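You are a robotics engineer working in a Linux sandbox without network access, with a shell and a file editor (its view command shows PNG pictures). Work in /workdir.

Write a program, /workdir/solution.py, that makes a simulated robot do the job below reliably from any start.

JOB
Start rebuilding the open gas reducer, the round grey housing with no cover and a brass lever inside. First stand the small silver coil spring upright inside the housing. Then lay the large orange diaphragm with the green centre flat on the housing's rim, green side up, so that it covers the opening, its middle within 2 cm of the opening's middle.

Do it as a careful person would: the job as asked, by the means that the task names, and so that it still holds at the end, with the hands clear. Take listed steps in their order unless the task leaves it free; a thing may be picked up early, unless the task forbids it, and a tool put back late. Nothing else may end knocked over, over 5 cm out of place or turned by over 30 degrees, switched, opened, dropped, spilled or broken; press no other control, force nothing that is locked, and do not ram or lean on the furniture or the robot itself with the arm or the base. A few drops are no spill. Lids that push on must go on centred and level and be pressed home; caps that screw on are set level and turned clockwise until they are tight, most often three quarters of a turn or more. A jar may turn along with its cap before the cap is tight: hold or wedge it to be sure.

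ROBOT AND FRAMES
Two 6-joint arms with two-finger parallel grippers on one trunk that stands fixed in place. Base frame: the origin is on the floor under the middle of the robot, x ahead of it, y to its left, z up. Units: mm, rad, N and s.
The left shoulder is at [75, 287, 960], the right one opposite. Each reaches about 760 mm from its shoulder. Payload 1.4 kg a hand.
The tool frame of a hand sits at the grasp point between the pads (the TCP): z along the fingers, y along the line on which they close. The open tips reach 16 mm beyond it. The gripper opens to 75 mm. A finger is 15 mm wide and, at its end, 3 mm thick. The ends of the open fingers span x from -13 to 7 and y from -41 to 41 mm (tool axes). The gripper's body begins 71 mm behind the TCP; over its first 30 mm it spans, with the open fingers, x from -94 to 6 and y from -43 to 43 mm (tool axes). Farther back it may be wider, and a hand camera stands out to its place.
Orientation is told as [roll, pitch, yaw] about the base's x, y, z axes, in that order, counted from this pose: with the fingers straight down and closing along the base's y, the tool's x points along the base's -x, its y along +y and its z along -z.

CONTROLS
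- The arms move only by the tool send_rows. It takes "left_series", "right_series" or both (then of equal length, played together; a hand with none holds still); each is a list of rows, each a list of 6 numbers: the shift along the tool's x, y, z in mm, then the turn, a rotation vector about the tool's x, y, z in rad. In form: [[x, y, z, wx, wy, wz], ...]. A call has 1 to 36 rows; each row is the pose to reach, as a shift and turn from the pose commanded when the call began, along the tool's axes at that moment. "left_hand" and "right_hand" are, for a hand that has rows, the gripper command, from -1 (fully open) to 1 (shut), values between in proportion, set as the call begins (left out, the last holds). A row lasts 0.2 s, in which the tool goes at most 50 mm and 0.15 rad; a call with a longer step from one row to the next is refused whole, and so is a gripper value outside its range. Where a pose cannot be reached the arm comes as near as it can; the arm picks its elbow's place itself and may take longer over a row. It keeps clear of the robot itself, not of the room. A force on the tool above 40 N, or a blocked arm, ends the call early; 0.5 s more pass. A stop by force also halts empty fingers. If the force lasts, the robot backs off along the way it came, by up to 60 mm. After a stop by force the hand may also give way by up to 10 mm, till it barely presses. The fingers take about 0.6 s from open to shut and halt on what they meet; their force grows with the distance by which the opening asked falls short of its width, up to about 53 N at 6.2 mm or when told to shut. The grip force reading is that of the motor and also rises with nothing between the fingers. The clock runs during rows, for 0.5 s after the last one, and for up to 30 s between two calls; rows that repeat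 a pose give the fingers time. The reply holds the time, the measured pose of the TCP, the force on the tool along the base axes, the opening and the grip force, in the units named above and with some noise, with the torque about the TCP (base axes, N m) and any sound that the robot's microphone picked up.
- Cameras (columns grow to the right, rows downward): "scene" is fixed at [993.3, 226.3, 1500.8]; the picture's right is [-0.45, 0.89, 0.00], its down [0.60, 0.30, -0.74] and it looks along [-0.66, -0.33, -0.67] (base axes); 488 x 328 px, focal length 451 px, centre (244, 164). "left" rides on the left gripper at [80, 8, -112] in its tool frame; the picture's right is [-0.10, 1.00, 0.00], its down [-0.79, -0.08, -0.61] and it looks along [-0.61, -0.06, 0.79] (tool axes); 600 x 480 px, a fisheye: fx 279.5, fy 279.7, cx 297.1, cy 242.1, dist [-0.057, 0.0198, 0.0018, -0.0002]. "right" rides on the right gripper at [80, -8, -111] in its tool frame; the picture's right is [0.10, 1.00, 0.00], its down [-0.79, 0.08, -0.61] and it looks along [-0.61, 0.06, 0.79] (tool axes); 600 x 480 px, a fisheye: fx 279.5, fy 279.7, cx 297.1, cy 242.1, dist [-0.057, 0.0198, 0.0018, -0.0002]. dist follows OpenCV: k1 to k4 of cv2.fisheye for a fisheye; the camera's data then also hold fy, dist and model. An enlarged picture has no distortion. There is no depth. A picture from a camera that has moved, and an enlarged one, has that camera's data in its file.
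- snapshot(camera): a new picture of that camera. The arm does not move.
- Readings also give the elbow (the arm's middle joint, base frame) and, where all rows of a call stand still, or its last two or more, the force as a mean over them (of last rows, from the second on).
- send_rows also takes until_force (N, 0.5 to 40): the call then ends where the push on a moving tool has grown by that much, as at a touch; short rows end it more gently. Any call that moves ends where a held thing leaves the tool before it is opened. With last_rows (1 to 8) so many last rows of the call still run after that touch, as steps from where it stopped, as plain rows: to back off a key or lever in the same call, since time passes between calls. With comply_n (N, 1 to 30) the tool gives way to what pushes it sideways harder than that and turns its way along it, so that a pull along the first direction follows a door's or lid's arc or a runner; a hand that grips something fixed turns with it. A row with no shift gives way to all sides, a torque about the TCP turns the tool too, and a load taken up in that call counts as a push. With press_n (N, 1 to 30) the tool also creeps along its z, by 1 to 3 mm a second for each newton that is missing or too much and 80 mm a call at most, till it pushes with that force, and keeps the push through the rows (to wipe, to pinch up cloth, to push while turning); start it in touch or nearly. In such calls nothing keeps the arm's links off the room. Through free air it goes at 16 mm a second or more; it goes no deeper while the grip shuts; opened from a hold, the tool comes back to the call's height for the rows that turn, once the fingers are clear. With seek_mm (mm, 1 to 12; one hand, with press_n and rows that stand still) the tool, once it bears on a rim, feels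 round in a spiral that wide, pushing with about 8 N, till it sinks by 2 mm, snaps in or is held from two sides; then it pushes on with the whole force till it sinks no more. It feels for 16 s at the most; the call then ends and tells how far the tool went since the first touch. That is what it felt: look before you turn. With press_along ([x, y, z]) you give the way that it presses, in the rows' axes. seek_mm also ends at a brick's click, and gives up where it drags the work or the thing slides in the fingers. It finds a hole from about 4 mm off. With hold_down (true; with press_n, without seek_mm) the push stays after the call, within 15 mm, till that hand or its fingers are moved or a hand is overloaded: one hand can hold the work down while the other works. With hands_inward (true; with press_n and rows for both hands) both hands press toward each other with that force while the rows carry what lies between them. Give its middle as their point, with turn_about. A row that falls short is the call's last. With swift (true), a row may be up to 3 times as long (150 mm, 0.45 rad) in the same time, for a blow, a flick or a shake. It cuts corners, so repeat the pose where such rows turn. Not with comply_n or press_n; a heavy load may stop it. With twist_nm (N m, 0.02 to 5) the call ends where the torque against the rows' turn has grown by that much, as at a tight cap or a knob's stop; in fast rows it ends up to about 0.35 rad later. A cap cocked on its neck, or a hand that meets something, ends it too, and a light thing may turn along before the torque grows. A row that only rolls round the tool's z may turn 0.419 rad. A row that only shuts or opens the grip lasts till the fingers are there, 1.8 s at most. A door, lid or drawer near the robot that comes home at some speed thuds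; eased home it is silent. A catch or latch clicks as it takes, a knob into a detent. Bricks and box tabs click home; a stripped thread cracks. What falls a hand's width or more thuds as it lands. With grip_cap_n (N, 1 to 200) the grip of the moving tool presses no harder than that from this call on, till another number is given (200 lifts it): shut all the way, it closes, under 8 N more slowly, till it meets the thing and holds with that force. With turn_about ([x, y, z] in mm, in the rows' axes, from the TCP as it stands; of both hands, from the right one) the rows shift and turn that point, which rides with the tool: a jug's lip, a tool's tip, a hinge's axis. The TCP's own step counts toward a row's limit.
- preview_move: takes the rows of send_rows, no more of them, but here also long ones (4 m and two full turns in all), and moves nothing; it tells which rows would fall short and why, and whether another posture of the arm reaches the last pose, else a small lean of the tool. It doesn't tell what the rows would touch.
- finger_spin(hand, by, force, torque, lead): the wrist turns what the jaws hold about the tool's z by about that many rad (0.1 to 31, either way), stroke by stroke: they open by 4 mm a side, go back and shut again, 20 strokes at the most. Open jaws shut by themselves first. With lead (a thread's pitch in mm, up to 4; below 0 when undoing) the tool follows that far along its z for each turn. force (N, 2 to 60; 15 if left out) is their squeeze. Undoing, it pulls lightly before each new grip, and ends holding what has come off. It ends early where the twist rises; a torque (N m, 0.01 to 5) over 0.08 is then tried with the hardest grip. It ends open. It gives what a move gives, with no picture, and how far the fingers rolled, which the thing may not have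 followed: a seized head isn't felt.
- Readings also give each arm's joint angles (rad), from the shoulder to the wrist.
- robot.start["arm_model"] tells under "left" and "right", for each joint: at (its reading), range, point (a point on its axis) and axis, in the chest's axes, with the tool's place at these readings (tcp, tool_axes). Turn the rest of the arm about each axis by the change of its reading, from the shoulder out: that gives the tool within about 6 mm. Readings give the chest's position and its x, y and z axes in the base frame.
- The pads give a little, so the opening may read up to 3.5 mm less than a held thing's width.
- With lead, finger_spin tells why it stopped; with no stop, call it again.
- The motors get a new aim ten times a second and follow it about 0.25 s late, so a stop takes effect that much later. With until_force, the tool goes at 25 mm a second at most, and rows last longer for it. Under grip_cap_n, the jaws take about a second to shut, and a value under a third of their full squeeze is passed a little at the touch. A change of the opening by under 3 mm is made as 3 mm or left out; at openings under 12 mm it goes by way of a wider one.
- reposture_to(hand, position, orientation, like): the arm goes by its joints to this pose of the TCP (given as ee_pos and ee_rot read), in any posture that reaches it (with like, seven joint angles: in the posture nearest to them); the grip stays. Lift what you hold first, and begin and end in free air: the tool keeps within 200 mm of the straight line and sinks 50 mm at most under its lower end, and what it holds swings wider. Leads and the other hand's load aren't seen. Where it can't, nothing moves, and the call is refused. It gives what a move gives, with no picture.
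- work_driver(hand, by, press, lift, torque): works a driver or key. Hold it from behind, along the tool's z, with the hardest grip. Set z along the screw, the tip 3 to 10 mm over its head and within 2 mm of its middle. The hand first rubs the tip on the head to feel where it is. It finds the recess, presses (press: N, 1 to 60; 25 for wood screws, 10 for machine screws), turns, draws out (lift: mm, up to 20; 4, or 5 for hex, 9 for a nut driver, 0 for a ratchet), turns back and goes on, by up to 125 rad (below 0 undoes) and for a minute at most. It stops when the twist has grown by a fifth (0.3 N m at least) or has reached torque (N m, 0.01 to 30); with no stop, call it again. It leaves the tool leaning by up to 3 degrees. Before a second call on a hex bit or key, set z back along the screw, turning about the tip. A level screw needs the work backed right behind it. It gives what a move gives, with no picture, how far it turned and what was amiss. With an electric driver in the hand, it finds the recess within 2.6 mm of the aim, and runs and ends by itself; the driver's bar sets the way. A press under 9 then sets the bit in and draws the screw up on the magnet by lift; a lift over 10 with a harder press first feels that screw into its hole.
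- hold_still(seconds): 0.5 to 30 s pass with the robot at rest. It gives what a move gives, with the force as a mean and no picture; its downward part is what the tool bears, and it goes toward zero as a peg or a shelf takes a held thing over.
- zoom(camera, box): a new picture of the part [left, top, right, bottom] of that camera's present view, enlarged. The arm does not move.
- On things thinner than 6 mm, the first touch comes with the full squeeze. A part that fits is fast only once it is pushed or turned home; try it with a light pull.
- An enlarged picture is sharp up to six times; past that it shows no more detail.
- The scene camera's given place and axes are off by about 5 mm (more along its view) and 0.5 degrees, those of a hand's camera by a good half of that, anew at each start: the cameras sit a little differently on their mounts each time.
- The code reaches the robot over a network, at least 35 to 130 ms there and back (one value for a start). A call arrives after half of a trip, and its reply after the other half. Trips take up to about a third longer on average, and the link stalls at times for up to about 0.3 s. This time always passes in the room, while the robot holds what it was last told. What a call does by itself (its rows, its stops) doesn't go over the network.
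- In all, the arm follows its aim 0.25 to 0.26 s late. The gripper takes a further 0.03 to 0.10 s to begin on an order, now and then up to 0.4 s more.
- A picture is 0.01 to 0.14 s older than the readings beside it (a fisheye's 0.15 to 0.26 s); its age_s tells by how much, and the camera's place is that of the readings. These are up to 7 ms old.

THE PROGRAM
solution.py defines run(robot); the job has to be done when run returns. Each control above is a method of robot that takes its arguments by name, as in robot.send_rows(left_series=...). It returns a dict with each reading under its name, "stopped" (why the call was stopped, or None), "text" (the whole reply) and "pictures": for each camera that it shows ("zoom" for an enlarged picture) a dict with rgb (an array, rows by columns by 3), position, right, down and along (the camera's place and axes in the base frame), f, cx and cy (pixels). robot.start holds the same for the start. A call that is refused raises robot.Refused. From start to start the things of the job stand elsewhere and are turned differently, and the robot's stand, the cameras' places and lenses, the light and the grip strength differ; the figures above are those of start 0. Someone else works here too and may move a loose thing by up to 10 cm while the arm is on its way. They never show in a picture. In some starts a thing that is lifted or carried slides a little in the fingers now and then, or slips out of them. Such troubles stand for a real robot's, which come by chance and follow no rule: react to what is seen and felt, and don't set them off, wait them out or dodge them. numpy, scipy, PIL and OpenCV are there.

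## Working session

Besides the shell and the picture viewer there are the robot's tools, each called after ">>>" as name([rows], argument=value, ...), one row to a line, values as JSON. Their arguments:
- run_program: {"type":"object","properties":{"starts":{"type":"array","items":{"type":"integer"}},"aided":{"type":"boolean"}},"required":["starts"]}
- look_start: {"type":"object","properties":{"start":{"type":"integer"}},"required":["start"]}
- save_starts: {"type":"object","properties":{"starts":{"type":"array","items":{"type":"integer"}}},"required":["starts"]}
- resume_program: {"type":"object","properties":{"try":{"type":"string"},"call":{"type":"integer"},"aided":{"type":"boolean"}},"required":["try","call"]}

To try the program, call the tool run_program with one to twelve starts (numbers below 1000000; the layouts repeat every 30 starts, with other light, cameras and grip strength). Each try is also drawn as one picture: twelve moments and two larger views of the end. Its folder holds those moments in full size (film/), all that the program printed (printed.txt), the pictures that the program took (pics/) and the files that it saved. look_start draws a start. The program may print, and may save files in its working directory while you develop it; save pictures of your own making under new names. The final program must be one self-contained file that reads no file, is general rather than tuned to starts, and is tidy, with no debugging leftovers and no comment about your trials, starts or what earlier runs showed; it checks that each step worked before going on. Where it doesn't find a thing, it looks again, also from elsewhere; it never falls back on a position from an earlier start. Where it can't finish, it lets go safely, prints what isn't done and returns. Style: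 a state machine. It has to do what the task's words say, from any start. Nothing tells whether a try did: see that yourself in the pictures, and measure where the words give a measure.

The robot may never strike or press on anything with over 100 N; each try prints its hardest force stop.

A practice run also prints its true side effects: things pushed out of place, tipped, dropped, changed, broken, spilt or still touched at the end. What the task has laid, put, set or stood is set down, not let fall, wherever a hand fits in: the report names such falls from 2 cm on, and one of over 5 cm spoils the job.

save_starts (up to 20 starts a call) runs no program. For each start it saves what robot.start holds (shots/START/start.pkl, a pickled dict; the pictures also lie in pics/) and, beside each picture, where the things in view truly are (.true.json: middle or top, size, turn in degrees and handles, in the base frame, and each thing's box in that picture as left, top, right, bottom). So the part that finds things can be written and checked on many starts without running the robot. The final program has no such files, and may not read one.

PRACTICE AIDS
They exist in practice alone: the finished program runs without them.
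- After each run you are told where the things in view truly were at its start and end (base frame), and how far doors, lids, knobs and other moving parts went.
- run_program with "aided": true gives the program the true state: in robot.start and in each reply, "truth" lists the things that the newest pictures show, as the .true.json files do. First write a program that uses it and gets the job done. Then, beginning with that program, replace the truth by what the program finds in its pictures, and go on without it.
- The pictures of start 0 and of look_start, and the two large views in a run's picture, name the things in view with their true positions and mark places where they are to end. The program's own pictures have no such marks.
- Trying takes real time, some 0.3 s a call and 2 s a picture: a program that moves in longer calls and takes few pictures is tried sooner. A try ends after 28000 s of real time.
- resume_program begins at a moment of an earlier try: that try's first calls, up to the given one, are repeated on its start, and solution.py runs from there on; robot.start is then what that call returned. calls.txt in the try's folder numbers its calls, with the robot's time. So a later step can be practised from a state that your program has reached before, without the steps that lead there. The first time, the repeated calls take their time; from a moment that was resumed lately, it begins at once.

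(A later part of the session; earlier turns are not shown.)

```bash
cd /workdir && cat src/d_plan.py src/f_debug.py src/g_sab.py
```

```text
@dataclass(frozen=True)
class Part:
    """A thing to be moved, and how it is held."""
    name: str
    foot: float          # From its middle down to what it stands on.
    top: float           # From its middle up to its top.
    radius: float
    seat: float          # The height of what it is to stand on in the end.
    tip_height: float    # From its middle up to the fingertips that hold it.
    opening: float       # Of the fingers, before the grasp.
    play: float          # By how much they open to let go.
    widths: tuple        # Of the fingers, while they hold it.
    force: float

    def outline(self):
        return np.concatenate([ring(self.radius, -self.foot, 24), ring(SPRING_HALF, self.top, 8)])


SPRING = Part("spring", SPRING_HALF, SPRING_HALF, SPRING_HALF, RIM_Z - SEAT_DEPTH, -4.5, 32.0, 12.0, (11.0, 21.0), 20.0)
DIAPHRAGM = Part("diaphragm", DISC_THICKNESS, STUD_TOP, DISC_RADIUS, RIM_Z + RIM_CREST, PLATE_HEIGHT, 28.0, 7.5,
                 (1.5, 14.0), FULL_GRIP)
LEANS = np.radians(np.arange(10, 47, 3))
INWARD_LEANS = np.radians(np.arange(-29, 10, 6))
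SWINGS = np.radians(np.arange(-90, 91, 15))
STEEP_LEAN = np.radians(33)


@dataclass
class Move:
    """How a part is taken, and where it goes: to a spot on the bench or, without one, to the housing."""
    cost: float
    hand: Hand
    lean: float
    swing: float
    spot: np.ndarray = None
    spot_axes: np.ndarray = None


def block_distance(radial, height, radii, heights):
    """The distance to a ring of rectangular section; negative inside."""
    gaps = np.stack([np.maximum(radii[0] - radial, radial - radii[1]),
                     np.maximum(heights[0] - height, height - heights[1])])
    return np.linalg.norm(np.maximum(gaps, 0), axis=0) + np.minimum(gaps.max(0), 0)


def tipped_over(part, found):
    return part is SPRING and found.tilt > np.radians(22)


def approach_line(part, found):
    """The direction from which the fingers come to a part."""
    return found.axis if part is DIAPHRAGM else UP


def grasp_pose(hand, part, found, lean, swing):
    """The TCP's place and axes for a grasp. The more the fingers lean, the nearer their corner they nip."""
    up = approach_line(part, found)
    axes = swing_onto(UP, up) @ hand.facing(found.middle, lean, swing)
    nip = axes @ [9 * lean - 1.8, 0, 15]
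    height = part.tip_height - 2 * tipped_over(part, found) - (TIP_CORNERS @ axes.T @ up).min()
    return found.middle - nip + up * (nip @ up + height), axes


def least_lean(hand, part, middle):
    """The least lean with which a hand can hold an upright part at a place and raise it from there."""
    for lean in LEANS:
        position, axes = grasp_pose(hand, part, Found(middle, UP), lean, 0.0)
        if hand.reaches(position + 30 * UP, axes):
            return lean
    return np.inf


def seating_cost(lean):
    """A steep lean brings the camera low, where it sees little of the housing."""
    return lean + 4 * max(lean - STEEP_LEAN, 0)


class Room:
    """What is known of the work place, and the plans that follow from it."""

    def __init__(self):
        self.rim = None
        self.seen = {SPRING: None, DIAPHRAGM: None}
        self.free_strip = None

    def note_free_strip(self):
        """The bench is known to be there, and bare, over the stretch in which the things first lay."""
        middles = np.array([found.middle[:2] for found in (self.seen[SPRING], self.seen[DIAPHRAGM], self.rim)])
        self.free_strip = ((middles - [[0, 60], [25, 130], [45, 130]]).min(0),
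                           (middles + [[10, 60], [DISC_RADIUS, 130], [DISC_RADIUS, 130]]).max(0))

    def off_centre(self, points):
        """How far points lie from the housing's axis."""
        if self.rim is None:
            return np.full(points.shape[:-1], np.inf)
        return np.linalg.norm((points - self.rim.middle) * LEVEL, axis=-1)

    def rest_height(self, part, points):
        """The height of a part's middle where it rests level at these points."""
        return part.foot + np.where(self.off_centre(points) < RIM_RADIUS, part.seat, BENCH_Z)

    def leaning_tilt(self, points):
        """The tilt of the diaphragm where it has to lean against the housing, with its middle at these points."""
        return np.interp(self.off_centre(points), (RIM_RADIUS, 100, 141), np.radians((51, 32, 23)), 0, 0)

    def diaphragm_axes(self, place):
        if not 60 < self.off_centre(place) < 175:
            return [UP]
        tilt = max(self.leaning_tilt(place), np.radians(20))
        return [UP, np.cos(tilt) * UP + np.sin(tilt) * unit((place - self.rim.middle) * LEVEL)]

    def places(self, part, points, view):
        """Where a part's middle would be at these points, for those that are in sight."""
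        heights = self.rest_height(part, points)
        if part is DIAPHRAGM:
            heights = heights + DISC_RADIUS * np.sin(self.leaning_tilt(points))
        places = points * LEVEL + heights[:, None] * UP
        if part is SPRING:
            to_eye = view.position - places
            at_rim = places + to_eye * ((RIM_Z - heights) / to_eye[:, 2])[:, None]
            places = places[(self.off_centre(at_rim) < RIM_RADIUS) == (self.off_centre(places) < RIM_RADIUS)]
        return places[view.shows(places, 2)]

    def clearance(self, points, part):
        """The least distance from the points to the housing, its fittings and the part other than this one."""
        local = (points - self.rim.middle) @ np.c_[self.rim.lever, np.cross(UP, self.rim.lever), UP]
        radial = np.linalg.norm(local[..., :2], axis=-1)
        gaps = [block_distance(radial, local[..., 2], (BORE_RADIUS, RIM_RADIUS), (-60, RIM_CREST))]
        for a, b, radius in HOUSING_RODS:
            rod = np.subtract(b, a)
            share = np.clip((local - a) @ rod / (rod @ rod), 0, 1)
            gaps.append(np.linalg.norm(local - a - share[..., None] * rod, axis=-1) - radius)
        for other, found in self.seen.items():
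            if other is not part and found is not None:
                height = (points - found.middle) @ found.axis
                radial = np.linalg.norm(points - found.middle - height[..., None] * found.axis, axis=-1)
                gaps.append(block_distance(radial, height, (-99, other.radius), (-other.foot, PLATE_HEIGHT)))
                gaps.append(block_distance(radial, height, (-99, SPRING_HALF), (-other.foot, other.top)))
        return np.min(gaps, axis=0).min(-1)

    def crowding(self, part, position, axes):
        """A cost for an open hand that comes near things, hangs over the back of the bench, or can't see its tips."""
        points = position + hand_outline(part.opening) @ axes.T
        overhang = points[:, 0].max() - max(self.free_strip[1][0], position[0] + 30)
        return (0.1 * max(12 - self.clearance(points, part), 0) + 0.01 * max(overhang, 0)
                + 0.04 * max(13 - self.clearance(position + SIGHT_LINE @ axes.T, part), 0)
                + max(BENCH_Z - points[:, 2].min(), 0))

    def spots(self, part, near):
        """Free places on the bench for a part, the nearest first."""
        low, high = self.free_strip
        spots = grid(np.arange(low[0] + 10, max(high[0] - part.radius - 5, low[0] + 11), 15),
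                     np.arange(low[1], high[1], 15), BENCH_Z + part.foot)
        room = self.clearance(spots[:, None] + part.outline(), part)
        spots = spots[(room > (25 if part is DIAPHRAGM else 50)) & (self.off_centre(spots) > 100)]
        return spots[np.argsort(np.linalg.norm(spots - near, axis=1))]

    def grasps(self, hand, part, leans, swings):
        """For each lean, the best grasp within reach."""
        found = self.seen[part]
        for lean in leans:
            moves = []
            for swing in swings:
                position, axes = grasp_pose(hand, part, found, lean, swing)
                if hand.reaches(position + 30 * UP, axes) and hand.reaches(position, axes):
                    moves.append(Move(0.2 * abs(swing) + self.crowding(part, position, axes), hand, lean, swing))
            if moves:
                yield min(moves, key=lambda move: move.cost)

    def bringing_moves(self, hand, hands, part):
        """Ways to bring an upright part to the housing: straight, or to a spot from which a hand takes it on."""
        start = self.seen[part].middle
        at_housing = {one: least_lean(one, part, self.rim.middle + part.foot * UP) for one in hands}
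        relays = []
        for spot in self.spots(part, start)[::2]:
            leans = {one: least_lean(one, part, spot) for one in hands}
            onward = min(seating_cost(max(leans[one], at_housing[one])) for one in hands)
            relays.append((onward + 0.0007 * np.linalg.norm(spot - start), leans[hand], spot))
        for move in self.grasps(hand, part, LEANS, SWINGS):
            if move.lean >= at_housing[hand]:
                yield replace(move, cost=move.cost + seating_cost(move.lean))
            options = [(cost, spot) for cost, lean, spot in relays if lean <= move.lean and np.isfinite(cost)]
            if options:
                cost, spot = min(options, key=lambda option: option[0])
                yield replace(move, cost=move.cost + cost + 0.3 + 0.3 * move.lean, spot=spot,
                              spot_axes=hand.facing(spot, move.lean))

    def righting_moves(self, hand):
        """Ways to take a lying spring across its coils and to stand it up, or else to lay it where that works."""
        found = self.seen[SPRING]
        out = found.middle - hand.base
        swing = (np.arctan2(found.axis[1], found.axis[0]) - np.arctan2(out[1], out[0]) + np.pi / 2) % np.pi - np.pi / 2
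        swings = [swing] + [swing - np.pi * np.sign(swing)] * int(abs(swing) > 1.2)
        for move in self.grasps(hand, SPRING, np.r_[INWARD_LEANS, LEANS], swings):
            _, axes = grasp_pose(hand, SPRING, found, move.lean, move.swing)
            leans = (INWARD_LEANS[0], *LEANS)
            tilts = [np.arccos(min(abs(hand.facing(found.middle, lean)[2] @ (found.axis @ axes)), 1)) for lean in leans]
            if min(tilts) < np.radians(24):
                pose = self.bench_pose(hand, SPRING, found.middle, [leans[np.argmin(tilts)]], SWINGS[::2])
                cost = min(tilts)
            else:
                pose = self.bench_pose(hand, SPRING, found.middle, [move.lean, LEANS[-1]], [0.0])
                cost = 1.2 + 0.3 * abs(move.lean - LEANS[0])
            if pose is not None:
                yield replace(move, cost=move.cost + cost, spot=pose[0], spot_axes=pose[1])

    def bench_pose(self, hand, part, near, leans, swings):
        """The nearest free spot that a hand reaches, uncrowded, with all these leans; and its axes for the first."""
        for spot in self.spots(part, near):
            for swing in sorted(swings, key=abs):
                poses = [grasp_pose(hand, part, Found(spot, UP), lean, swing) for lean in leans]
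                if all(hand.reaches(position + 40 * UP, axes) and self.crowding(part, position, axes) < 0.1
                       for position, axes in poses):
                    return spot, poses[0][1]
        return None

    def best_move(self, hands, part, busy_hand):
        moves = []
        for hand in hands:
            lying = tipped_over(part, self.seen[part])
            moves += self.righting_moves(hand) if lying else self.bringing_moves(hand, hands, part)
        return min(moves, key=lambda move: move.cost - 0.1 * (move.hand is busy_hand), default=None)

    def spring_seat(self, hand, held, lean):
        """The place on the housing's floor, from its middle, that leaves the spring and the fingers most room."""
        out = unit((self.rim.middle - hand.base) * LEVEL)
        options = []
        for offset in np.concatenate([ring(radius, SPRING.foot - SEAT_DEPTH, 24) for radius in (23, 28)]):
            spot = self.rim.middle + offset
            for swing in (-0.3, 0.0, 0.3):
                axes = hand.facing(spot, lean, swing)
                position = spot - axes @ held.middle
                points = np.concatenate([position + hand_outline(28) @ axes.T, spot + SPRING.outline()])
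                cost = (-min(self.clearance(points, SPRING), 13) + 3 * abs(swing) + 0.2 * max(-5 - offset @ out, 0)
                        + 0.02 * abs(offset @ out) + 8 * (not hand.reaches(position + 45 * UP, axes)))
                options.append((cost, offset, swing))
        return min(options, key=lambda option: option[0])[1:]

    def skim(self, start, goal, shape, part):
        """Waypoints from start to goal, as low as lets `shape` (points about the TCP) pass with a margin."""
        count = int(np.linalg.norm((goal - start) * LEVEL) / 12) + 6
        path = np.linspace(start * LEVEL, goal * LEVEL, count)
        heights = np.arange(min(start[2], goal[2]), RIM_Z + 130, 4.0)
        free = np.array([self.clearance(point + heights[:, None, None] * UP + shape, part) >= 17 for point in path])
        free &= heights + shape[:, 2].min() >= BENCH_Z + 12
        lowest = heights[-np.maximum(np.cumprod(free[:, ::-1], axis=1).sum(1), 1)]
        lowest[-1] = max(lowest[-1], goal[2])
        apart = np.linalg.norm(path[:, None] - path, axis=-1)
        path[:, 2] = (lowest - 0.75 * np.maximum(apart - 12, 0)).max(1)
        return path


np.set_printoptions(precision=2, suppress=True, linewidth=200)


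def log(*args):
    with open("log.txt", "a") as f:
        print(*[round(float(a), 2) if isinstance(a, (float, np.floating)) else a for a in args], file=f)


Found.__repr__ = lambda s: f"<{s.middle} ax{s.axis} q{s.quality:.2f}>"
DEBUG = True
_run = run


class _Spy:
    def __init__(self, robot):
        self._robot, self._n = robot, 0

    def __getattr__(self, name):
        f = getattr(self._robot, name)
        if name not in ("send_rows", "zoom", "snapshot"):
            return f

        def call(**k):
            self._n += 1
            r = f(**k)
            if name == "send_rows":
                s = "left" if "left_series" in k else "right"
                odd = [l for l in r["text"].split("\n") if l and not l.startswith(("time", "left_", "right_", "chest", "left joints", "right joints"))]
                log(f"   .{self._n} t{r['time']}", s[0], len(k[s + "_series"]), r[s + "_ee_pos"], "w", r[s + "_width"], "f", r[s + "_force"], r["stopped"] or "", *odd)
            return r
        return call


def run(robot):
    _run(_Spy(robot))


KINDS = ["bench"]
_Job = Job


class Job(_Job):
    done_once = False

    def drop(self):
        self.hand.grip(40)
        self.hand.go(self.hand.position + 20 * UP)
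        self.hand.grip(0)
        raise Interrupted("PRACTICE DROP")

    def pick(self):
        self.rng = np.random.default_rng(int(self.robot.start["pictures"]["scene"]["rgb"].sum()))
        return KINDS[self.rng.integers(len(KINDS))]

    def close_in(self):
        if not self.done_once and self.pick() in ("bench", "inside") and self.part is SPRING:
            moves = list(self.room.grasps(self.hand, SPRING, np.radians([-30, -24, -15]), np.radians([-90, -75, 75, 90])))
            if moves:
                self.move = replace(moves[0], spot=self.move.spot, spot_axes=self.move.spot_axes)
                position, axes = self.grasp_pose()
                self.hand.go(position * LEVEL + self.hand.position[2] * UP, axes)
        return super().close_in()

    def carry(self):
        kind, h = self.pick(), self.hand
        if not self.done_once and kind == "bench" and self.part is SPRING:
            self.done_once = True
            spot, axes = self.room.bench_pose(h, SPRING, self.found.middle + [25, 0, 0], [0.8], self.rng.uniform(-1.2, 1.2, 1))
            h.go(h.position + 35 * UP)
            h.go(spot + 50 * UP - axes @ self.held.middle, axes)
            h.lower(spot + 3 * UP - axes @ self.held.middle, False)
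            self.drop()
        if not self.done_once and kind == "inside" and self.part is SPRING:
            self.done_once = True
            a = self.rng.uniform(0, 6.28)
            spot = self.rim_middle + self.rng.uniform(20, 40) * np.array([np.cos(a), np.sin(a), 0]) + 15 * UP
            axes = h.facing(spot, 0.7, self.rng.uniform(-1, 1))
            h.go(h.position * LEVEL + 925 * UP)
            h.go(spot + 45 * UP - axes @ self.held.middle, axes)
            h.lower(spot - axes @ self.held.middle, False)
            self.drop()
        return super().carry()

    def line_up(self):
        kind = self.pick()
        if not self.done_once and kind == "plain" and self.part is SPRING:
            self.done_once = True
            self.drop()
        if not self.done_once and kind == "disc" and self.part is DIAPHRAGM:
            self.done_once = True
            self.hand.go(self.hand.position + self.rng.uniform(20, 110) * unit(np.array([self.rng.uniform(-.2, .4), -1, 0])))
            self.drop()
        return super().line_up()
```

```bash
cd /workdir && cat src/e_job.py
```

```text
class Job:
    """The state machine. Each state is a method that gives the next one, or None to end."""

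    def __init__(self, robot):
        self.robot = robot
        self.hands = [Hand(robot, side) for side in ARM_BASES]
        self.hand = self.hands[0]
        self.room = Room()
        self.to_do = [SPRING, DIAPHRAGM]
        self.last_place = np.array([450.0, -80.0, BENCH_Z])
        self.move = None
        self.held = None            # The part in the tool's frame, while it is held.
        self.goal = None            # Where its middle is to be set down.
        self.seated = False         # Whether it was last let go in the housing or on it.
        self.putting_back = False
        self.moves_left, self.troubles_left, self.corrections_left = 24, 12, 0

    def run(self):
        state = self.survey
        while state is not None:
            log("STATE", state.__name__, self.part.name, self.hand.side)
            try:
                state = state()
            except Interrupted as trouble:
                print(f"Trouble in {state.__name__}: {trouble}")
                log(f"TROUBLE {trouble}")
                self.troubles_left -= 1
                state = self.recover if self.troubles_left > 0 else None
        self.finish()

    # States

    def survey(self):
        """With the hands out of the way, find the things with the scene camera."""
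        for hand in self.hands:
            self.park(hand)
            if not hand.mount_known:
                hand.calibrate()
        scene = View(self.robot.snapshot(camera="scene")["pictures"]["scene"])
        self.room.seen[self.part] = None
        self.scan(scene, lambda point, radius: View(enlarge(self.robot, "scene", scene, point, radius)), 1500, 115)
        return self.plan if self.all_found() else self.scout

    def scout(self):
        """Look for what is still missing with the hands' cameras, from several places."""
        targets = [self.last_place] + [np.array([480.0, y, BENCH_Z]) for y in (-280, -100, 80, 260)]
        for target in targets + ([self.room.rim.middle] if self.room.rim else []):
            self.use(min(self.hands, key=lambda hand: np.linalg.norm(target - hand.base)))
            out = (target - self.hand.base) * LEVEL
            lookout = self.hand.base + unit(out) * np.clip(np.linalg.norm(out) - 60, 280, 440) - 10 * UP
            self.hand.go(lookout, self.hand.facing(lookout, 0.1), step=35.0, opening=FULL_OPENING, rest=2)
            self.scan(self.hand.view_of(self.hand.snapshot()), self.hand.close_up, 380, 70)
            if self.all_found():
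                return self.plan
        print("Not all of the things are to be seen.")
        return None

    def plan(self):
        """Tick off a part that is in its place, and choose the next move."""
        if self.room.free_strip is None:
            self.room.note_free_strip()
        if self.seated and self.in_place():
            self.to_do.pop(0)
            self.seated = False
            if not self.to_do:
                return None
        self.last_place = self.found.middle
        self.moves_left -= 1
        self.move = self.room.best_move(self.hands, self.part, self.hand) if self.moves_left > 0 else None
        log("plan", self.move and (self.move.hand.side, self.move.cost, np.degrees([self.move.lean, self.move.swing]), self.move.spot))
        if self.move is None:
            print(f"No way is left to move the {self.part.name}.")
            return None
        self.use(self.move.hand)
        return self.approach

    def approach(self):
        """Hover by the part and find it, and what stands near it, with the hand's camera."""
        hand, expected = self.hand, self.found
        position, axes = self.grasp_pose()
        height = self.hover_height()
        hover = position * LEVEL - 25 * unit((position - hand.base) * LEVEL) + height * UP
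        hand.follow([hand.raised(height), (hover, axes)], step=35.0, opening=self.part.opening, rest=2)
        self.sight_neighbours()
        if not self.sight(150):
            return self.survey
        move = self.room.best_move(self.hands, self.part, hand)
        if move is None or move.hand is not hand or np.linalg.norm(self.found.middle - expected.middle) > 35:
            return self.plan
        self.move = move
        log("move", (self.move.hand.side, self.move.cost, np.degrees([self.move.lean, self.move.swing]), self.move.spot))
        position, axes = self.grasp_pose()
        hand.go(position * LEVEL + height * UP, axes)
        return self.close_in

    def close_in(self):
        """Come down over the part, looking again at each stage."""
        for gap in (38, 20):
            expected = self.found
            position, axes = self.grasp_pose()
            self.hand.settle(position + gap * approach_line(self.part, expected), axes, 3.0)
            if not self.sight(20) or not self.unchanged(expected, 14):
                return self.plan
        return self.grasp

    def grasp(self):
        """Bring the fingers round the part, check that they are, shut them and lift."""
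        hand, part, expected = self.hand, self.part, self.found
        position, _ = self.grasp_pose()
        hand.lower(position, part is DIAPHRAGM, approach_line(part, expected))
        log("down", hand.position - position)
        if self.sight(10, correct=False) and not self.unchanged(expected, 7):
            return self.plan
        self.hold(self.found)
        self.held.middle[1] = 0
        log("gripped", self.held.middle, self.held.axis)
        self.seated = False
        hand.grip(0, part.force)
        hand.go(hand.position + 18 * UP, step=5.0, rest=2)
        if DEBUG: hand.close_up(hand.position + hand.axes @ [0, 0, 12], 25)
        self.check_hold()
        return self.carry

    def carry(self):
        """Bring the part above its spot on the bench or above the housing, as low as is safe."""
        hand, part, move = self.hand, self.part, self.move
        if move.spot is None:
            self.goal, axes = self.seat_pose(*self.choose_seat())
            above = self.goal * LEVEL + (RIM_Z + 20 + part.foot) * UP
        else:
            self.goal, axes = move.spot, self.levelled(move.spot_axes)
            above = self.goal + 15 * UP
        body = np.concatenate([hand_outline(hand.opening), self.held.place(part.outline())])
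        shape = np.concatenate(body @ between(hand.axes, axes, (0, 0.5, 1)).transpose(0, 2, 1))
        path = self.room.skim(hand.position, above - axes @ self.held.middle, shape, part)
        hand.follow(zip(path + 4 * UP, between(hand.axes, axes, np.linspace(0, 1, len(path)))), step=18.0, rest=2)
        self.corrections_left = 3
        return self.line_up if move.spot is None else self.set_down

    def line_up(self):
        """Bring the part right above its seat, by what the camera shows of the housing."""
        self.sight_seat(27)
        seat = self.choose_seat()
        for _ in range(4):
            self.goal, axes = self.seat_pose(*seat)
            above = self.goal * LEVEL + (RIM_Z + RIM_CREST + 8 + self.part.foot) * UP
            self.hand.settle(above - axes @ self.held.middle, axes, 1.5)
            self.sight_seat(6)
            self.goal = self.rim_middle + seat[0]
            log("line up", self.goal - self.in_hand().middle, np.degrees(self.in_hand().tilt))
            if self.lined_up(3.0, 2.5):
                break
        return self.set_down

    def set_down(self):
        """Lower the part until it bears. The diaphragm is raised again if it has come down off centre or aslant."""
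        hand = self.hand
        self.check_grip()
        target = self.goal - hand.axes @ self.held.middle
        hand.lower(target, touch=True)
        log("touch", hand.position - target)
        hand.ease()
        if self.part is DIAPHRAGM and self.move.spot is None and self.corrections_left:
            self.corrections_left -= 1
            self.sight_seat(6)
            self.goal = self.rim_middle + (RIM_CREST + DISC_THICKNESS) * UP
            log("seated", self.goal - self.in_hand().middle, np.degrees(self.in_hand().tilt))
            if not self.lined_up(4.0, 4.0):
                hand.go(hand.position + 12 * UP, step=5.0, rest=2)
                return self.line_up
        return self.let_go

    def let_go(self):
        """Open, draw back, and look at how the part stands."""
        self.check_grip()
        self.room.seen[self.part] = Found(self.goal, UP)
        self.seated = self.move.spot is None
        self.release()
        if self.seated and self.part is DIAPHRAGM:
            return self.survey
        return self.plan if self.sight(20) or self.sight(150) else self.survey

    def recover(self):
        """After a trouble: put what is still held on a free spot, let go, and start afresh."""
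        hand = self.hand
        if self.held is not None:
            self.last_place = self.in_hand().middle
            if self.holds() and not self.putting_back:
                self.putting_back = True
                pose = self.room.bench_pose(hand, self.part, self.found.middle, [self.move.lean], [0.0])
                if pose is not None:
                    self.move = replace(self.move, spot=pose[0], spot_axes=pose[1])
                    hand.go(hand.position + 15 * UP, step=5.0)
                    return self.carry
        self.put_down()
        return self.survey

    def finish(self):
        """Let go safely, clear the hands, and tell what is not done."""
        with suppress(Interrupted):
            if self.held is not None:
                self.put_down()
        for hand in self.hands:
            with suppress(Interrupted):
                self.park(hand)
        for part in self.to_do:
            print(f"Not done: the {part.name} is not in its place.")
        if not self.to_do:
            print("Done: the spring stands in the housing and the diaphragm lies on its rim.")

    # What is known

    @property
    def part(self):
        return self.to_do[0]

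    @property
    def found(self):
        return self.room.seen[self.part]

    @property
    def rim_middle(self):
        return self.room.rim.middle

    def all_found(self):
        return self.room.rim is not None and all(self.room.seen[part] for part in self.to_do)

    def in_place(self):
        off, tilt = self.room.off_centre(self.found.middle), np.degrees(self.found.tilt)
        log("IN PLACE?", self.part.name, self.found.middle - self.rim_middle, tilt)
        return off < 45 and tilt < 12 if self.part is SPRING else off < 10 and tilt < 3.3

    def unchanged(self, expected, tolerance):
        """Whether the part is seen where and as it was expected."""
        turned = np.arccos(min(abs(self.found.axis @ expected.axis), 1))
        return np.linalg.norm((self.found.middle - expected.middle) * LEVEL) < tolerance and turned < 0.35

    def lined_up(self, tolerance, degrees):
        part = self.in_hand()
        level = self.part is SPRING or part.tilt < np.radians(degrees)
        return level and np.linalg.norm((part.middle - self.goal) * LEVEL) < tolerance

    def grasp_pose(self):
        return grasp_pose(self.hand, self.part, self.found, self.move.lean, self.move.swing)

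    def hover_height(self):
        return max(RIM_Z, self.found.place(self.part.outline())[:, 2].max()) + 45

    def choose_seat(self):
        """Where the part is to go, from the middle of the rim, and the hand's swing for it."""
        if self.part is SPRING:
            return self.room.spring_seat(self.hand, self.held, self.move.lean)
        return (RIM_CREST + DISC_THICKNESS) * UP, 0.0

    def seat_pose(self, offset, swing):
        goal = self.rim_middle + offset
        return goal, self.levelled(self.hand.facing(goal, self.move.lean, swing))

    def levelled(self, axes):
        """Tool axes near the given ones with which a held diaphragm is level."""
        return swing_onto(axes @ self.held.axis, UP) @ axes if self.part is DIAPHRAGM else axes

    def hold(self, found):
        hand = self.hand
        self.held = Found((found.middle - hand.position) @ hand.axes, found.axis @ hand.axes)

    def in_hand(self):
        hand = self.hand
        return Found(hand.position + hand.axes @ self.held.middle, hand.axes @ self.held.axis)

    def holds(self):
        return self.part.widths[0] < self.hand.opening < self.part.widths[1]

    # Looking

    def scan(self, view, close_up, sight_range, tile):
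        """Look over the bench in one view, enlarging where needed, for the housing and the parts to be moved."""
        room = self.room
        bench = grid(np.arange(280, 700, 3), np.arange(-480, 481, 3), BENCH_Z)
        bench = bench[np.linalg.norm(bench - view.position, axis=1) < sight_range]
        slack = (4, 10, 0.03 if view.dist is None else 0.08)
        diaphragm = find_diaphragm(view, room.places(DIAPHRAGM, bench[::5], view), (5, 15, 0.08), room.diaphragm_axes)
        rims = bench * LEVEL + RIM_Z * UP
        rims = rims[view.shows(rims, 10)]
        rough = [room.rim] if room.rim is not None and view.shows(self.rim_middle, 10) else []
        for rim in chain(rough, (find_housing(view, rims, slack, diaphragm) for _ in rims[:1])):
            if rim is None:
                continue
            near = close_up(rim.middle, 150)
            cover = diaphragm and find_diaphragm(near, diaphragm.middle[None], (4, 8, 0.05), lambda _: [diaphragm.axis])
            rim = find_housing(near, around(rim.middle, 15, 3), (3, 5, slack[2] / 2), cover or diaphragm)
            log("scan rim", rim, "cover", cover)
            if rim is not None:
                self.note_rim(replace(near.slide(rim, RIM_Z), axis=UP))
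                diaphragm = cover or diaphragm
                break
        if diaphragm is not None:
            room.seen[DIAPHRAGM] = self.grounded(DIAPHRAGM, diaphragm, view)
        log("scan dia", diaphragm, room.seen[DIAPHRAGM])
        unseen = room.places(SPRING, bench, view)
        while self.part is SPRING and self.found is None and len(unseen):
            point = unseen[np.argmin(np.linalg.norm(unseen - self.last_place, axis=1))]
            near = close_up(point, tile)
            spring = find_spring(near, unseen, (3, 4, 0.03))
            log("scan spring", spring)
            room.seen[SPRING] = spring and self.grounded(SPRING, spring, near)
            unseen = unseen[~near.shows(unseen, 25) & (np.linalg.norm(unseen - point, axis=1) > tile / 3)]

    def grounded(self, part, found, view):
        """A part seen from afar, at the height that it must have unless it leans."""
        if part is DIAPHRAGM and found.tilt > np.radians(10):
            return found
        return view.slide(found, self.room.rest_height(part, found.middle))

    def note_rim(self, rim):
        if rim.lever is None and self.room.rim is not None:
            rim.lever = self.room.rim.lever
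        if rim.lever is not None:
            self.room.rim = rim

    def sight(self, reach, correct=True):
        """Look for the part with the hand's camera, near where it is expected. Tells whether it was seen."""
        hand, room, part, expected = self.hand, self.room, self.part, self.found
        wide = reach > 40
        if wide or part is DIAPHRAGM:
            view = hand.view_of(hand.snapshot())
        else:
            view = hand.close_up(expected.middle, 20 + reach / 2)
        places = around(expected.middle, reach, 2 if part is SPRING else 5)
        places = room.places(part, places, view) if wide else places
        slack = (6, 15, 0.1) if wide else (3, 6, 0.06)
        if part is SPRING:
            found = find_spring(view, places, slack, 0.77 if wide else 0.65)
        else:
            found = find_diaphragm(view, places, slack, room.diaphragm_axes if wide else lambda _: [expected.axis])
        log("sight", reach, found)
        if found is None:
            return False
        height = room.rest_height(part, found.middle)
        on_bench = room.off_centre(found.middle) > RIM_RADIUS + part.radius - 10
        if part is SPRING and found.quality < 0.85:
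            found = view.slide(found, height)
        elif correct and (part is SPRING or on_bench) and found.tilt < np.radians(15 if part is SPRING else 11):
            found = hand.align(found, height)
        elif correct and part is SPRING and found.tilt > np.radians(75):
            found = hand.align(found, height, level=False)
        room.seen[part] = found
        log("   ->", found.middle, "moved", found.middle - expected.middle, "lift", hand.lift[2], np.degrees(Rotation.from_matrix(hand.skew).as_rotvec()))
        return True

    def sight_neighbours(self):
        """Find anew what stands so near the part that the hand might touch it."""
        hand, room = self.hand, self.room
        diaphragm, view = room.seen[DIAPHRAGM], hand.view_of(hand.snapshot())
        if np.linalg.norm(diaphragm.middle - self.found.middle) < 150:
            diaphragm = find_diaphragm(view, around(diaphragm.middle, 40, 5), (6, 15, 0.1),
                                       lambda _: [diaphragm.axis]) or diaphragm
            if self.part is SPRING:
                room.seen[DIAPHRAGM] = replace(self.grounded(DIAPHRAGM, diaphragm, view), axis=room.seen[DIAPHRAGM].axis)
        if room.off_centre(self.found.middle) < RIM_RADIUS + self.part.radius + 45:
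            rim = self.find_rim(view, 27, diaphragm)
            if rim is not None and rim.quality > 0.33:
                self.note_rim(hand.align(rim, RIM_Z))

    def find_rim(self, view, reach, diaphragm):
        wide = reach > 10
        places = np.concatenate([around(self.rim_middle + rise * UP, reach, 3) for rise in (-6, 0, 6, 12)[:4 * wide] or (0,)])
        rim = find_housing(view, places, (4, 8, 0.05) if wide else (2.5, 4, 0.02), diaphragm, 4 if wide else 1)
        log("rim", rim)
        return rim

    def check_grip(self):
        if not self.holds():
            raise Interrupted(f"the {self.part.name} is not in the fingers")

    def check_hold(self, view=None):
        """Make sure that the part is still held, and see how the diaphragm hangs in the fingers."""
        hand = self.hand
        self.check_grip()
        if self.part is SPRING:
            return self.room.seen[DIAPHRAGM]
        expected = self.in_hand()
        view = view or hand.view_of(hand.snapshot())
        found = find_diaphragm(view, view.slide(expected, expected.middle[2] + 4).middle[None], (4, 4, 0.12),
                               lambda _: [expected.axis], hand.axes[:, 1])
        if found is None:
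            raise Interrupted("the diaphragm is not seen in the fingers")
        # The squashed diaphragm bulges, so its size tells nothing of its distance.
        distance = np.linalg.norm(expected.middle - view.position)
        self.hold(replace(found, middle=view.position + distance * unit(found.middle - view.position)))
        log("held", self.held.middle, self.held.axis, "q", found.quality, "squash", np.linalg.norm(found.squash))
        return found

    def sight_seat(self, reach):
        """Look at the housing past the held part, and correct the hand by it."""
        view = self.hand.view_of(self.hand.snapshot())
        diaphragm = self.check_hold(view)
        rim = self.find_rim(view, reach, diaphragm) or self.find_rim(view, 45, diaphragm)
        if rim is None:
            raise Interrupted("the housing is not where it was")
        self.note_rim(self.hand.align(rim, RIM_Z))
        log("   ->", self.rim_middle, "lift", self.hand.lift[2], np.degrees(Rotation.from_matrix(self.hand.skew).as_rotvec()))

    # Moving

    def park(self, hand):
        spot = hand.base + [240, 30 * np.sign(hand.base[1]), 50]
        if np.linalg.norm(hand.position - spot) > 40:
            hand.follow([hand.raised(RIM_Z + 55)], step=15.0, rest=0)
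            hand.go(spot, hand.facing(spot, 0.1), step=40.0, opening=FULL_OPENING, rest=2)

    def use(self, hand):
        if hand is not self.hand:
            self.park(self.hand)
            self.hand = hand

    def release(self):
        hand = self.hand
        self.held, self.putting_back = None, False
        hand.grip(min(max(hand.opening, 4) + self.part.play, FULL_OPENING))
        hand.go(hand.position + 48 * UP, step=8.0, rest=2)

    def put_down(self):
        """Lower what is held onto whatever is under it, and let go."""
        hand = self.hand
        if self.held is not None and self.holds():
            with suppress(Interrupted):
                hand.lower(hand.position + (BENCH_Z + self.part.foot - self.in_hand().middle[2]) * UP, touch=True)
        self.release()


def run(robot):
    Job(robot).run()
```

```bash
cd /workdir && cat src/b_vision.py
```

```text
def unit(v):
    return v / np.linalg.norm(v, axis=-1, keepdims=True)


def turn(rotvec):
    return Rotation.from_rotvec(rotvec).as_matrix()


def twist(axes, goal_axes):
    """The rotation vector, in the first axes, that leads to the second."""
    return Rotation.from_matrix(axes.T @ goal_axes).as_rotvec()


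def between(axes, goal_axes, shares):
    return axes @ turn(np.outer(shares, twist(axes, goal_axes)))


def angle_between(a, b):
    return float(np.arccos(np.clip(unit(a) @ unit(b), -1, 1)))


def swing_onto(a, b):
    """The shortest turn that takes direction a to direction b."""
    normal = np.cross(a, b)
    return turn(normal * angle_between(a, b) / (np.linalg.norm(normal) + 1e-12))


def ring(radius, height=0.0, count=72):
    a = np.arange(count) * 2 * np.pi / count
    return np.c_[radius * np.cos(a), radius * np.sin(a), np.full(count, height)]


def grid(xs, ys, z):
    return np.array([(x, y, z) for x in xs for y in ys], float)


def around(point, reach, step):
    steps = np.arange(-reach, reach + 1, step)
    return grid(point[0] + steps, point[1] + steps, point[2])


def blur(image, sigma):
    return cv2.GaussianBlur(image, (0, 0), sigma)


def sample(image, pixels):
    """Values of an image at an array of (column, row) pairs; zero outside it."""
    flat = np.clip(pixels, -9, 9999).astype(np.float32).reshape(-1, pixels.shape[-2], 2)
    parts = [cv2.remap(image, flat[i:i + 30000], None, cv2.INTER_LINEAR)
             for i in range(0, len(flat), 30000)]
    return np.concatenate(parts).reshape(pixels.shape[:-1] + image.shape[2:])


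@dataclass
class Found:
    """A thing as seen: its middle, its axis, and how well its model fits (1 is perfect)."""
    middle: np.ndarray
    axis: np.ndarray
    quality: float = 0.0
    lever: np.ndarray = None
    squash: np.ndarray = None

    @property
    def tilt(self):
        return angle_between(self.axis, UP)

    def place(self, shape):
        """A shape's points at this place and tilt."""
        return self.middle + shape @ swing_onto(UP, self.axis).T


class View:
    """A picture with its camera. `shift` corrects the camera's given place."""

    def __init__(self, picture, shift=0.0):
        self.rgb = np.asarray(picture["rgb"], np.float32)
        self.position = np.asarray(picture["position"], float) + shift
        self.axes = np.array([picture[k] for k in ("right", "down", "along")], float)
        self.focal = np.array([picture["f"], picture.get("fy", picture["f"])])
        self.centre = np.array([picture["cx"], picture["cy"]]) - 0.5
        self.dist = picture.get("dist")
        self.size = np.array(self.rgb.shape[1::-1])

    def project(self, points):
        local = (points - self.position) @ self.axes.T
        if self.dist is None:
            return self.centre + self.focal * local[..., :2] / np.maximum(local[..., 2:], 1.0)
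        radial = np.hypot(local[..., :1], local[..., 1:2]) + 1e-9
        theta = np.arctan2(radial, local[..., 2:])
        bent = theta * np.polyval([*self.dist[::-1], 1.0], theta ** 2)
        return self.centre + self.focal * local[..., :2] * (bent / radial)

    def shows(self, points, margin=0.0):
        pixels = self.project(points)
        return np.all((pixels >= margin) & (pixels <= self.size - 1 - margin), axis=-1)

    def scale(self, point):
        """Pixels per mm at a point."""
        return self.focal[0] / np.linalg.norm(point - self.position)

    def sight_axes(self, point):
        """Two axes across the line of sight to a point, and the line itself."""
        along = unit(point - self.position)
        right = unit(np.cross(self.axes[1], along))
        return np.array([right, np.cross(along, right), along])

    def slide(self, found, height):
        """A found thing, moved along the line of sight to a known height."""
        along = found.middle - self.position
        return replace(found, middle=found.middle + along * (height - found.middle[2]) / along[2])

    def chroma(self, warm, cool):
        """The log ratio of two colour channels."""
        return np.log((self.rgb[..., warm] + 12) / (self.rgb[..., cool] + 12))


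def edge_field(channels, contrast):
    """Thin edges, as vectors at twice the edge normal's angle: of about length 1 where well over `contrast`."""
    field = 0.0
    for channel in channels:
        smooth = blur(channel, 0.8)
        gx, gy = cv2.Sobel(smooth, -1, 1, 0) / 8, cv2.Sobel(smooth, -1, 0, 1) / 8
        field = field + np.dstack([gx * gx - gy * gy, 2 * gx * gy])
    strength = np.sqrt(np.linalg.norm(field, axis=2))
    return field / np.square(1.5 * blur(strength, 1.5) + contrast)[..., None]


def edge_support(field, curves):
    """How well an edge field runs along each point of the given pixel curves."""
    tangent = np.gradient(curves, axis=-2)
    tx, ty = tangent[..., 0], tangent[..., 1]
    seen = sample(field, curves)
    return (seen[..., 0] * (ty * ty - tx * tx) - seen[..., 1] * 2 * tx * ty) / (tx * tx + ty * ty + 1e-9)


def evolve(score, field, start, spread, blurs, count=200):
    """Cross-entropy search for the best parameters, on ever less blurred versions of a field."""
    rng = np.random.default_rng(0)
    mean, cov = np.array(start, float), np.diag(np.square(spread))
    for sigma in blurs:
        smooth = blur(field, sigma)
        for _ in range(3):
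            trials = rng.multivariate_normal(mean, cov, count)
            elite = trials[np.argsort(score(smooth, trials))[-count // 10:]]
            cov = 0.3 * cov + 0.7 * (elite - mean).T @ (elite - mean) / len(elite)
            mean = elite.mean(0)
    return mean, float(score(smooth, mean[None])[0])


def fit_circles(view, field, model, starts, slack, pinch=np.zeros(3)):
    """Fit coaxial circles to an edge field from each start; gives the fits, the best first.

    `model` gives the circles and their points' weights for a place. `slack` is the doubt across the
    line of sight, along it, and in tilt. Fingers that close along `pinch` centre the circles and
    squash them that way.
    """
    firmness = np.array([0.25, 1, 1, 1, 0.25, 1]) if pinch.any() else 1.0

    def fit(start, slack, squash_slack):
        circles, weights = model(start.middle)
        sight, base = view.sight_axes(start.middle), swing_onto(UP, start.axis)
        hinges = np.array([sight[0], np.cross(start.axis, sight[0])])
        spread = firmness * np.array([*slack, squash_slack])[[0, 0, 1, 2, 2, 3]]

        def poses(p):
            return start.middle + p[:, :3] @ sight, turn(p[:, 3:5] @ hinges) @ base

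        def score(smooth, p):
            middles, turns = poses(p)
            points = circles.reshape(-1, 3) @ turns.transpose(0, 2, 1)
            points = middles[:, None] + points - (p[:, 5:] * (points @ pinch))[..., None] * pinch
            support = edge_support(smooth, view.project(points).reshape(len(p), len(circles), -1, 2))
            return (support * weights).sum((1, 2)) - 0.002 * np.square(p[:, :5] / spread[:5]).sum(1)

        blurs = np.geomspace(max(0.6 * slack[0] * view.scale(start.middle), 0.8), 0.6, 6)
        best, quality = evolve(score, field, [0, 0, 0, 0, 0, start.squash @ pinch], spread, blurs)
        middles, turns = poses(best[None])
        return Found(middles[0], turns[0][:, 2], quality, squash=best[5] * pinch)

    squashes = np.arange(0.05, 0.55, 0.1) if pinch.any() else [0.0]
    rough = [fit(replace(start, squash=squash * pinch), slack, 0.04) for start in starts for squash in squashes]
    rough.sort(key=lambda found: -found.quality)
    return sorted((fit(found, (1.5, 4.0, 0.03), 0.02) for found in rough[:2]), key=lambda found: -found.quality)


def peaks(points, scores, apart, count):
    """The best-scoring points that lie well apart."""
    chosen = []
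    scores = scores.copy()
    while len(chosen) < count and len(scores) and scores.max() > 0:
        chosen.append(points[np.argmax(scores)])
        scores[np.linalg.norm(points - chosen[-1], axis=1) < apart] = 0
    return chosen


def find_diaphragm(view, places, slack, axes_at=lambda place: [UP], pinch=np.zeros(3)):
    """Look among `places` for an orange ring round a green centre, and fit its circles."""
    warmth = view.chroma(0, 1)
    green = np.concatenate([ring(15, 2, 12), ring(28, 2, 24)])
    orange = ring(55, 0, 36)

    def colour(points):
        return sample(warmth, view.project(points))

    match = colour(places[:, None] + orange).mean(1) - colour(places[:, None] + green).mean(1)
    starts = [Found(place, axis) for place in peaks(places, match - 0.15, 60, 2) for axis in axes_at(place)]
    field = edge_field([np.log(view.rgb[..., k] + 12) for k in range(3)], 0.03)
    circles = np.array([ring(r, z) for r, z in DISC_CIRCLES])
    for found in fit_circles(view, field, lambda middle: (circles, 3 / circles.size), starts, slack, pinch):
        if found.quality > 0.25 and np.median(colour(found.place(orange))) - np.median(colour(found.place(green))) > 0.3:
            return found
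    return None


def hidden_by(view, diaphragm):
    """A mask of the pixels that the diaphragm takes up."""
    mask = np.zeros(view.rgb.shape[:2], np.uint8)
    if diaphragm is not None:
        outline = np.concatenate([ring(DISC_RADIUS + 2, z) for z in (1, -DISC_THICKNESS - 1)])
        if diaphragm.squash is not None and diaphragm.squash.any():
            outline -= np.outer(outline @ unit(diaphragm.squash), diaphragm.squash)
        pixels = np.clip(view.project(diaphragm.place(outline)), -5000, 5000)
        cv2.fillConvexPoly(mask, cv2.convexHull(pixels.round().astype(np.int32)), 1)
    return mask


def rim_model(view, middle, hidden):
    """The housing's circles, with weight on the points that are in sight."""
    circles = np.array([ring(r, z, 56) for r, z in RIM_CIRCLES + INNER_CIRCLES + OUTER_CIRCLES])
    to_eye = view.position - middle - circles
    visible = view.shows(middle + circles, 2) & (sample(hidden, view.project(middle + circles)) == 0)
    visible[-len(OUTER_CIRCLES):] &= (circles * to_eye * LEVEL).sum(-1)[-len(OUTER_CIRCLES):] > 0
    outside = np.linalg.norm(circles[..., :2], axis=-1) > DISC_RADIUS + 1
    for radius, height in RIM_CIRCLES:
        rise = height - circles[..., 2:]
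        crossing = np.linalg.norm((circles + to_eye * rise / to_eye[..., 2:])[..., :2], axis=-1)
        visible &= (rise[..., 0] <= 0.5) | (outside == (crossing > radius))
    return circles, visible / (visible.sum() + 30.0)


def find_lever(view, rim):
    """The direction from the housing's middle to its brass lever, or None where no brass stands out."""
    brass = view.chroma(0, 2) + view.chroma(1, 2)
    bar = grid(np.arange(-10, 37, 3), (-4, 0, 4), -LEVER_DEPTH)
    headings = np.arange(0, 2 * np.pi, 0.05)
    bars = bar @ turn(np.outer(headings, UP)).transpose(0, 2, 1)
    match = sample(brass, view.project(rim.place(bars))).mean(1)
    floor = np.median(sample(brass, view.project(rim.place(ring(30, -FLOOR_DEPTH)))))
    heading = headings[np.argmax(ndimage.uniform_filter1d(match, 5, mode="wrap"))]
    return np.array([np.cos(heading), np.sin(heading), 0.0]) if match.max() - floor > 0.25 else None


def find_housing(view, places, slack, diaphragm, tries=4):
    """Look among `places` for the housing's circles. The lever must show too, unless the diaphragm hides it."""
    hidden = hidden_by(view, diaphragm)
    field = edge_field([np.log(view.rgb.mean(2) + 12)], 0.01) * (1 - hidden[..., None])
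    coarse = blur(field, max(0.4 * slack[0] * view.scale(places.mean(0)), 0.7))
    outline = rim_model(view, places.mean(0), 0 * hidden)
    outline, weights = outline[0][:, ::2], outline[1][:, ::2]
    match = (edge_support(coarse, view.project(places[:, None, None] + outline)) * weights).sum((1, 2))
    starts = [Found(place, UP) for place in peaks(places, match, 7, tries)]
    for rim in fit_circles(view, field, lambda middle: rim_model(view, middle, hidden), starts, slack):
        covered = sample(hidden, view.project(rim.place(ring(30, -LEVER_DEPTH)))).any()
        rim.lever = None if covered else find_lever(view, rim)
        if rim.quality > (0.15 if covered else 0.22) and (covered or rim.lever is not None):
            return rim
    return None


def wire_map(view, scale):
    """How much each pixel looks like thin, bright wire: 0 to 1."""
    grey = blur(np.log(view.rgb.mean(2) + 12), max(0.15 * scale, 0.4))
    size = 2 * int(2.0 * scale + 1) + 1
    ridge = cv2.morphologyEx(grey, cv2.MORPH_TOPHAT, cv2.getStructuringElement(cv2.MORPH_ELLIPSE, (size, size)))
    return np.tanh(np.square(ridge / 0.25))


class CoilFit:
    """Fits the spring's helix to a patch of a wire map that faces the camera."""
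    SIDE, DENSITY = 72, 2.0

    def __init__(self, view, wires, middle, slack):
        self.middle, self.slack = middle, slack
        self.sight = view.sight_axes(middle)
        self.range = np.linalg.norm(middle - view.position)
        steps = (np.arange(self.SIDE) - self.SIDE / 2) / self.DENSITY
        plane = middle + steps[None, :, None] * self.sight[0] + steps[:, None, None] * self.sight[1]
        self.patch = sample(blur(wires, 0.15 * view.scale(middle)), view.project(plane))
        self.turns = np.linspace(0, COIL_TURNS[-1], 300)
        self.heights = np.interp(self.turns, COIL_TURNS, COIL_HEIGHTS)

    def draw(self, p, base):
        a = p[5] + 2 * np.pi * self.turns
        coil = np.c_[COIL_RADIUS * np.cos(a), COIL_RADIUS * np.sin(a), self.heights]
        local = coil @ (self.sight @ base @ turn([p[3], p[4], 0])).T + p[:3]
        pixels = local[:, :2] / (1 + local[:, 2:] / self.range) * self.DENSITY + self.SIDE / 2
        pixels = np.clip(pixels, 0, self.SIDE - 2)
        corner = pixels.astype(int)
        fx, fy = (pixels - corner).T
        index = corner[:, 1] * self.SIDE + corner[:, 0]
        image = np.bincount(np.r_[index, index + 1, index + self.SIDE, index + self.SIDE + 1],
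                            np.r_[(1 - fx) * (1 - fy), fx * (1 - fy), (1 - fx) * fy, fx * fy], self.SIDE ** 2)
        return np.tanh(4 * blur(image.reshape(self.SIDE, self.SIDE).astype(np.float32), 0.8))

    def solve(self, p, base, sigma, rounds):
        """Refine a pose (shift, tilt, phase); gives it with its correlation to the patch."""
        def normal(image):
            image = blur(image, sigma).ravel().astype(float)
            image -= image.mean()
            return image / (np.linalg.norm(image) + 1e-9)

        target = normal(self.patch)
        prior = 0.03 / np.array([30, 30, self.slack[1], self.slack[2], self.slack[2], 1e3])

        def misfit(q):
            return np.r_[normal(self.draw(q, base)) - target, q * prior]

        steps = np.diag([0.1, 0.1, 0.5, 0.01, 0.01, 0.05])
        for _ in range(rounds):
            now = misfit(p)
            slope = np.array([misfit(p + step) - now for step in steps])
            p = p - np.linalg.solve(slope @ slope.T + 1e-7 * np.eye(6), slope @ now) @ steps
        return 1 - np.square(misfit(p)).sum() / 2, p

    def best(self, axes):
        starts = []
        for axis in axes:
            base = swing_onto(UP, axis)
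            _, rough = self.solve(np.zeros(6), base, 4.0, 3)
            for phase in np.arange(5) * 2 * np.pi / 5:
                starts.append((*self.solve(np.r_[rough[:2], 0, 0, 0, phase], base, 1.5, 4), base))
        starts.sort(key=lambda start: -start[0])
        quality, p, base = max(((*self.solve(p, base, 0.7, 8), base) for _, p, base in starts[:3]),
                               key=lambda fit: fit[0])
        axis = base @ turn([p[3], p[4], 0])[:, 2]
        return Found(self.middle + p[:3] @ self.sight, axis if axis[2] >= 0 else -axis, quality)


def find_spring(view, places, slack, least_quality=0.77):
    """Look among `places` for a tangle of bright wire, and fit the helix to it, standing or else lying."""
    places = places[view.shows(places, 2)]
    if not len(places):
        return None
    scale = view.scale(places.mean(0))
    wires = wire_map(view, scale)
    tangle = sample(blur(wires, 5 * scale) - blur(wires, 12 * scale), view.project(places[:, None]))[:, 0]
    fits = [CoilFit(view, wires, place, slack) for place in peaks(places, tangle - 0.04, 15, 5)]
    best, to_beat = None, least_quality
    for axes, head_start in (([UP], 0.04), (ring(1, 0, 12)[:6], 0.0)):
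        for fit in fits:
            found = fit.best(axes)
            if found.quality > to_beat:
                best, to_beat = found, found.quality + head_start
            if to_beat > 0.93:
                return best
    return best
```

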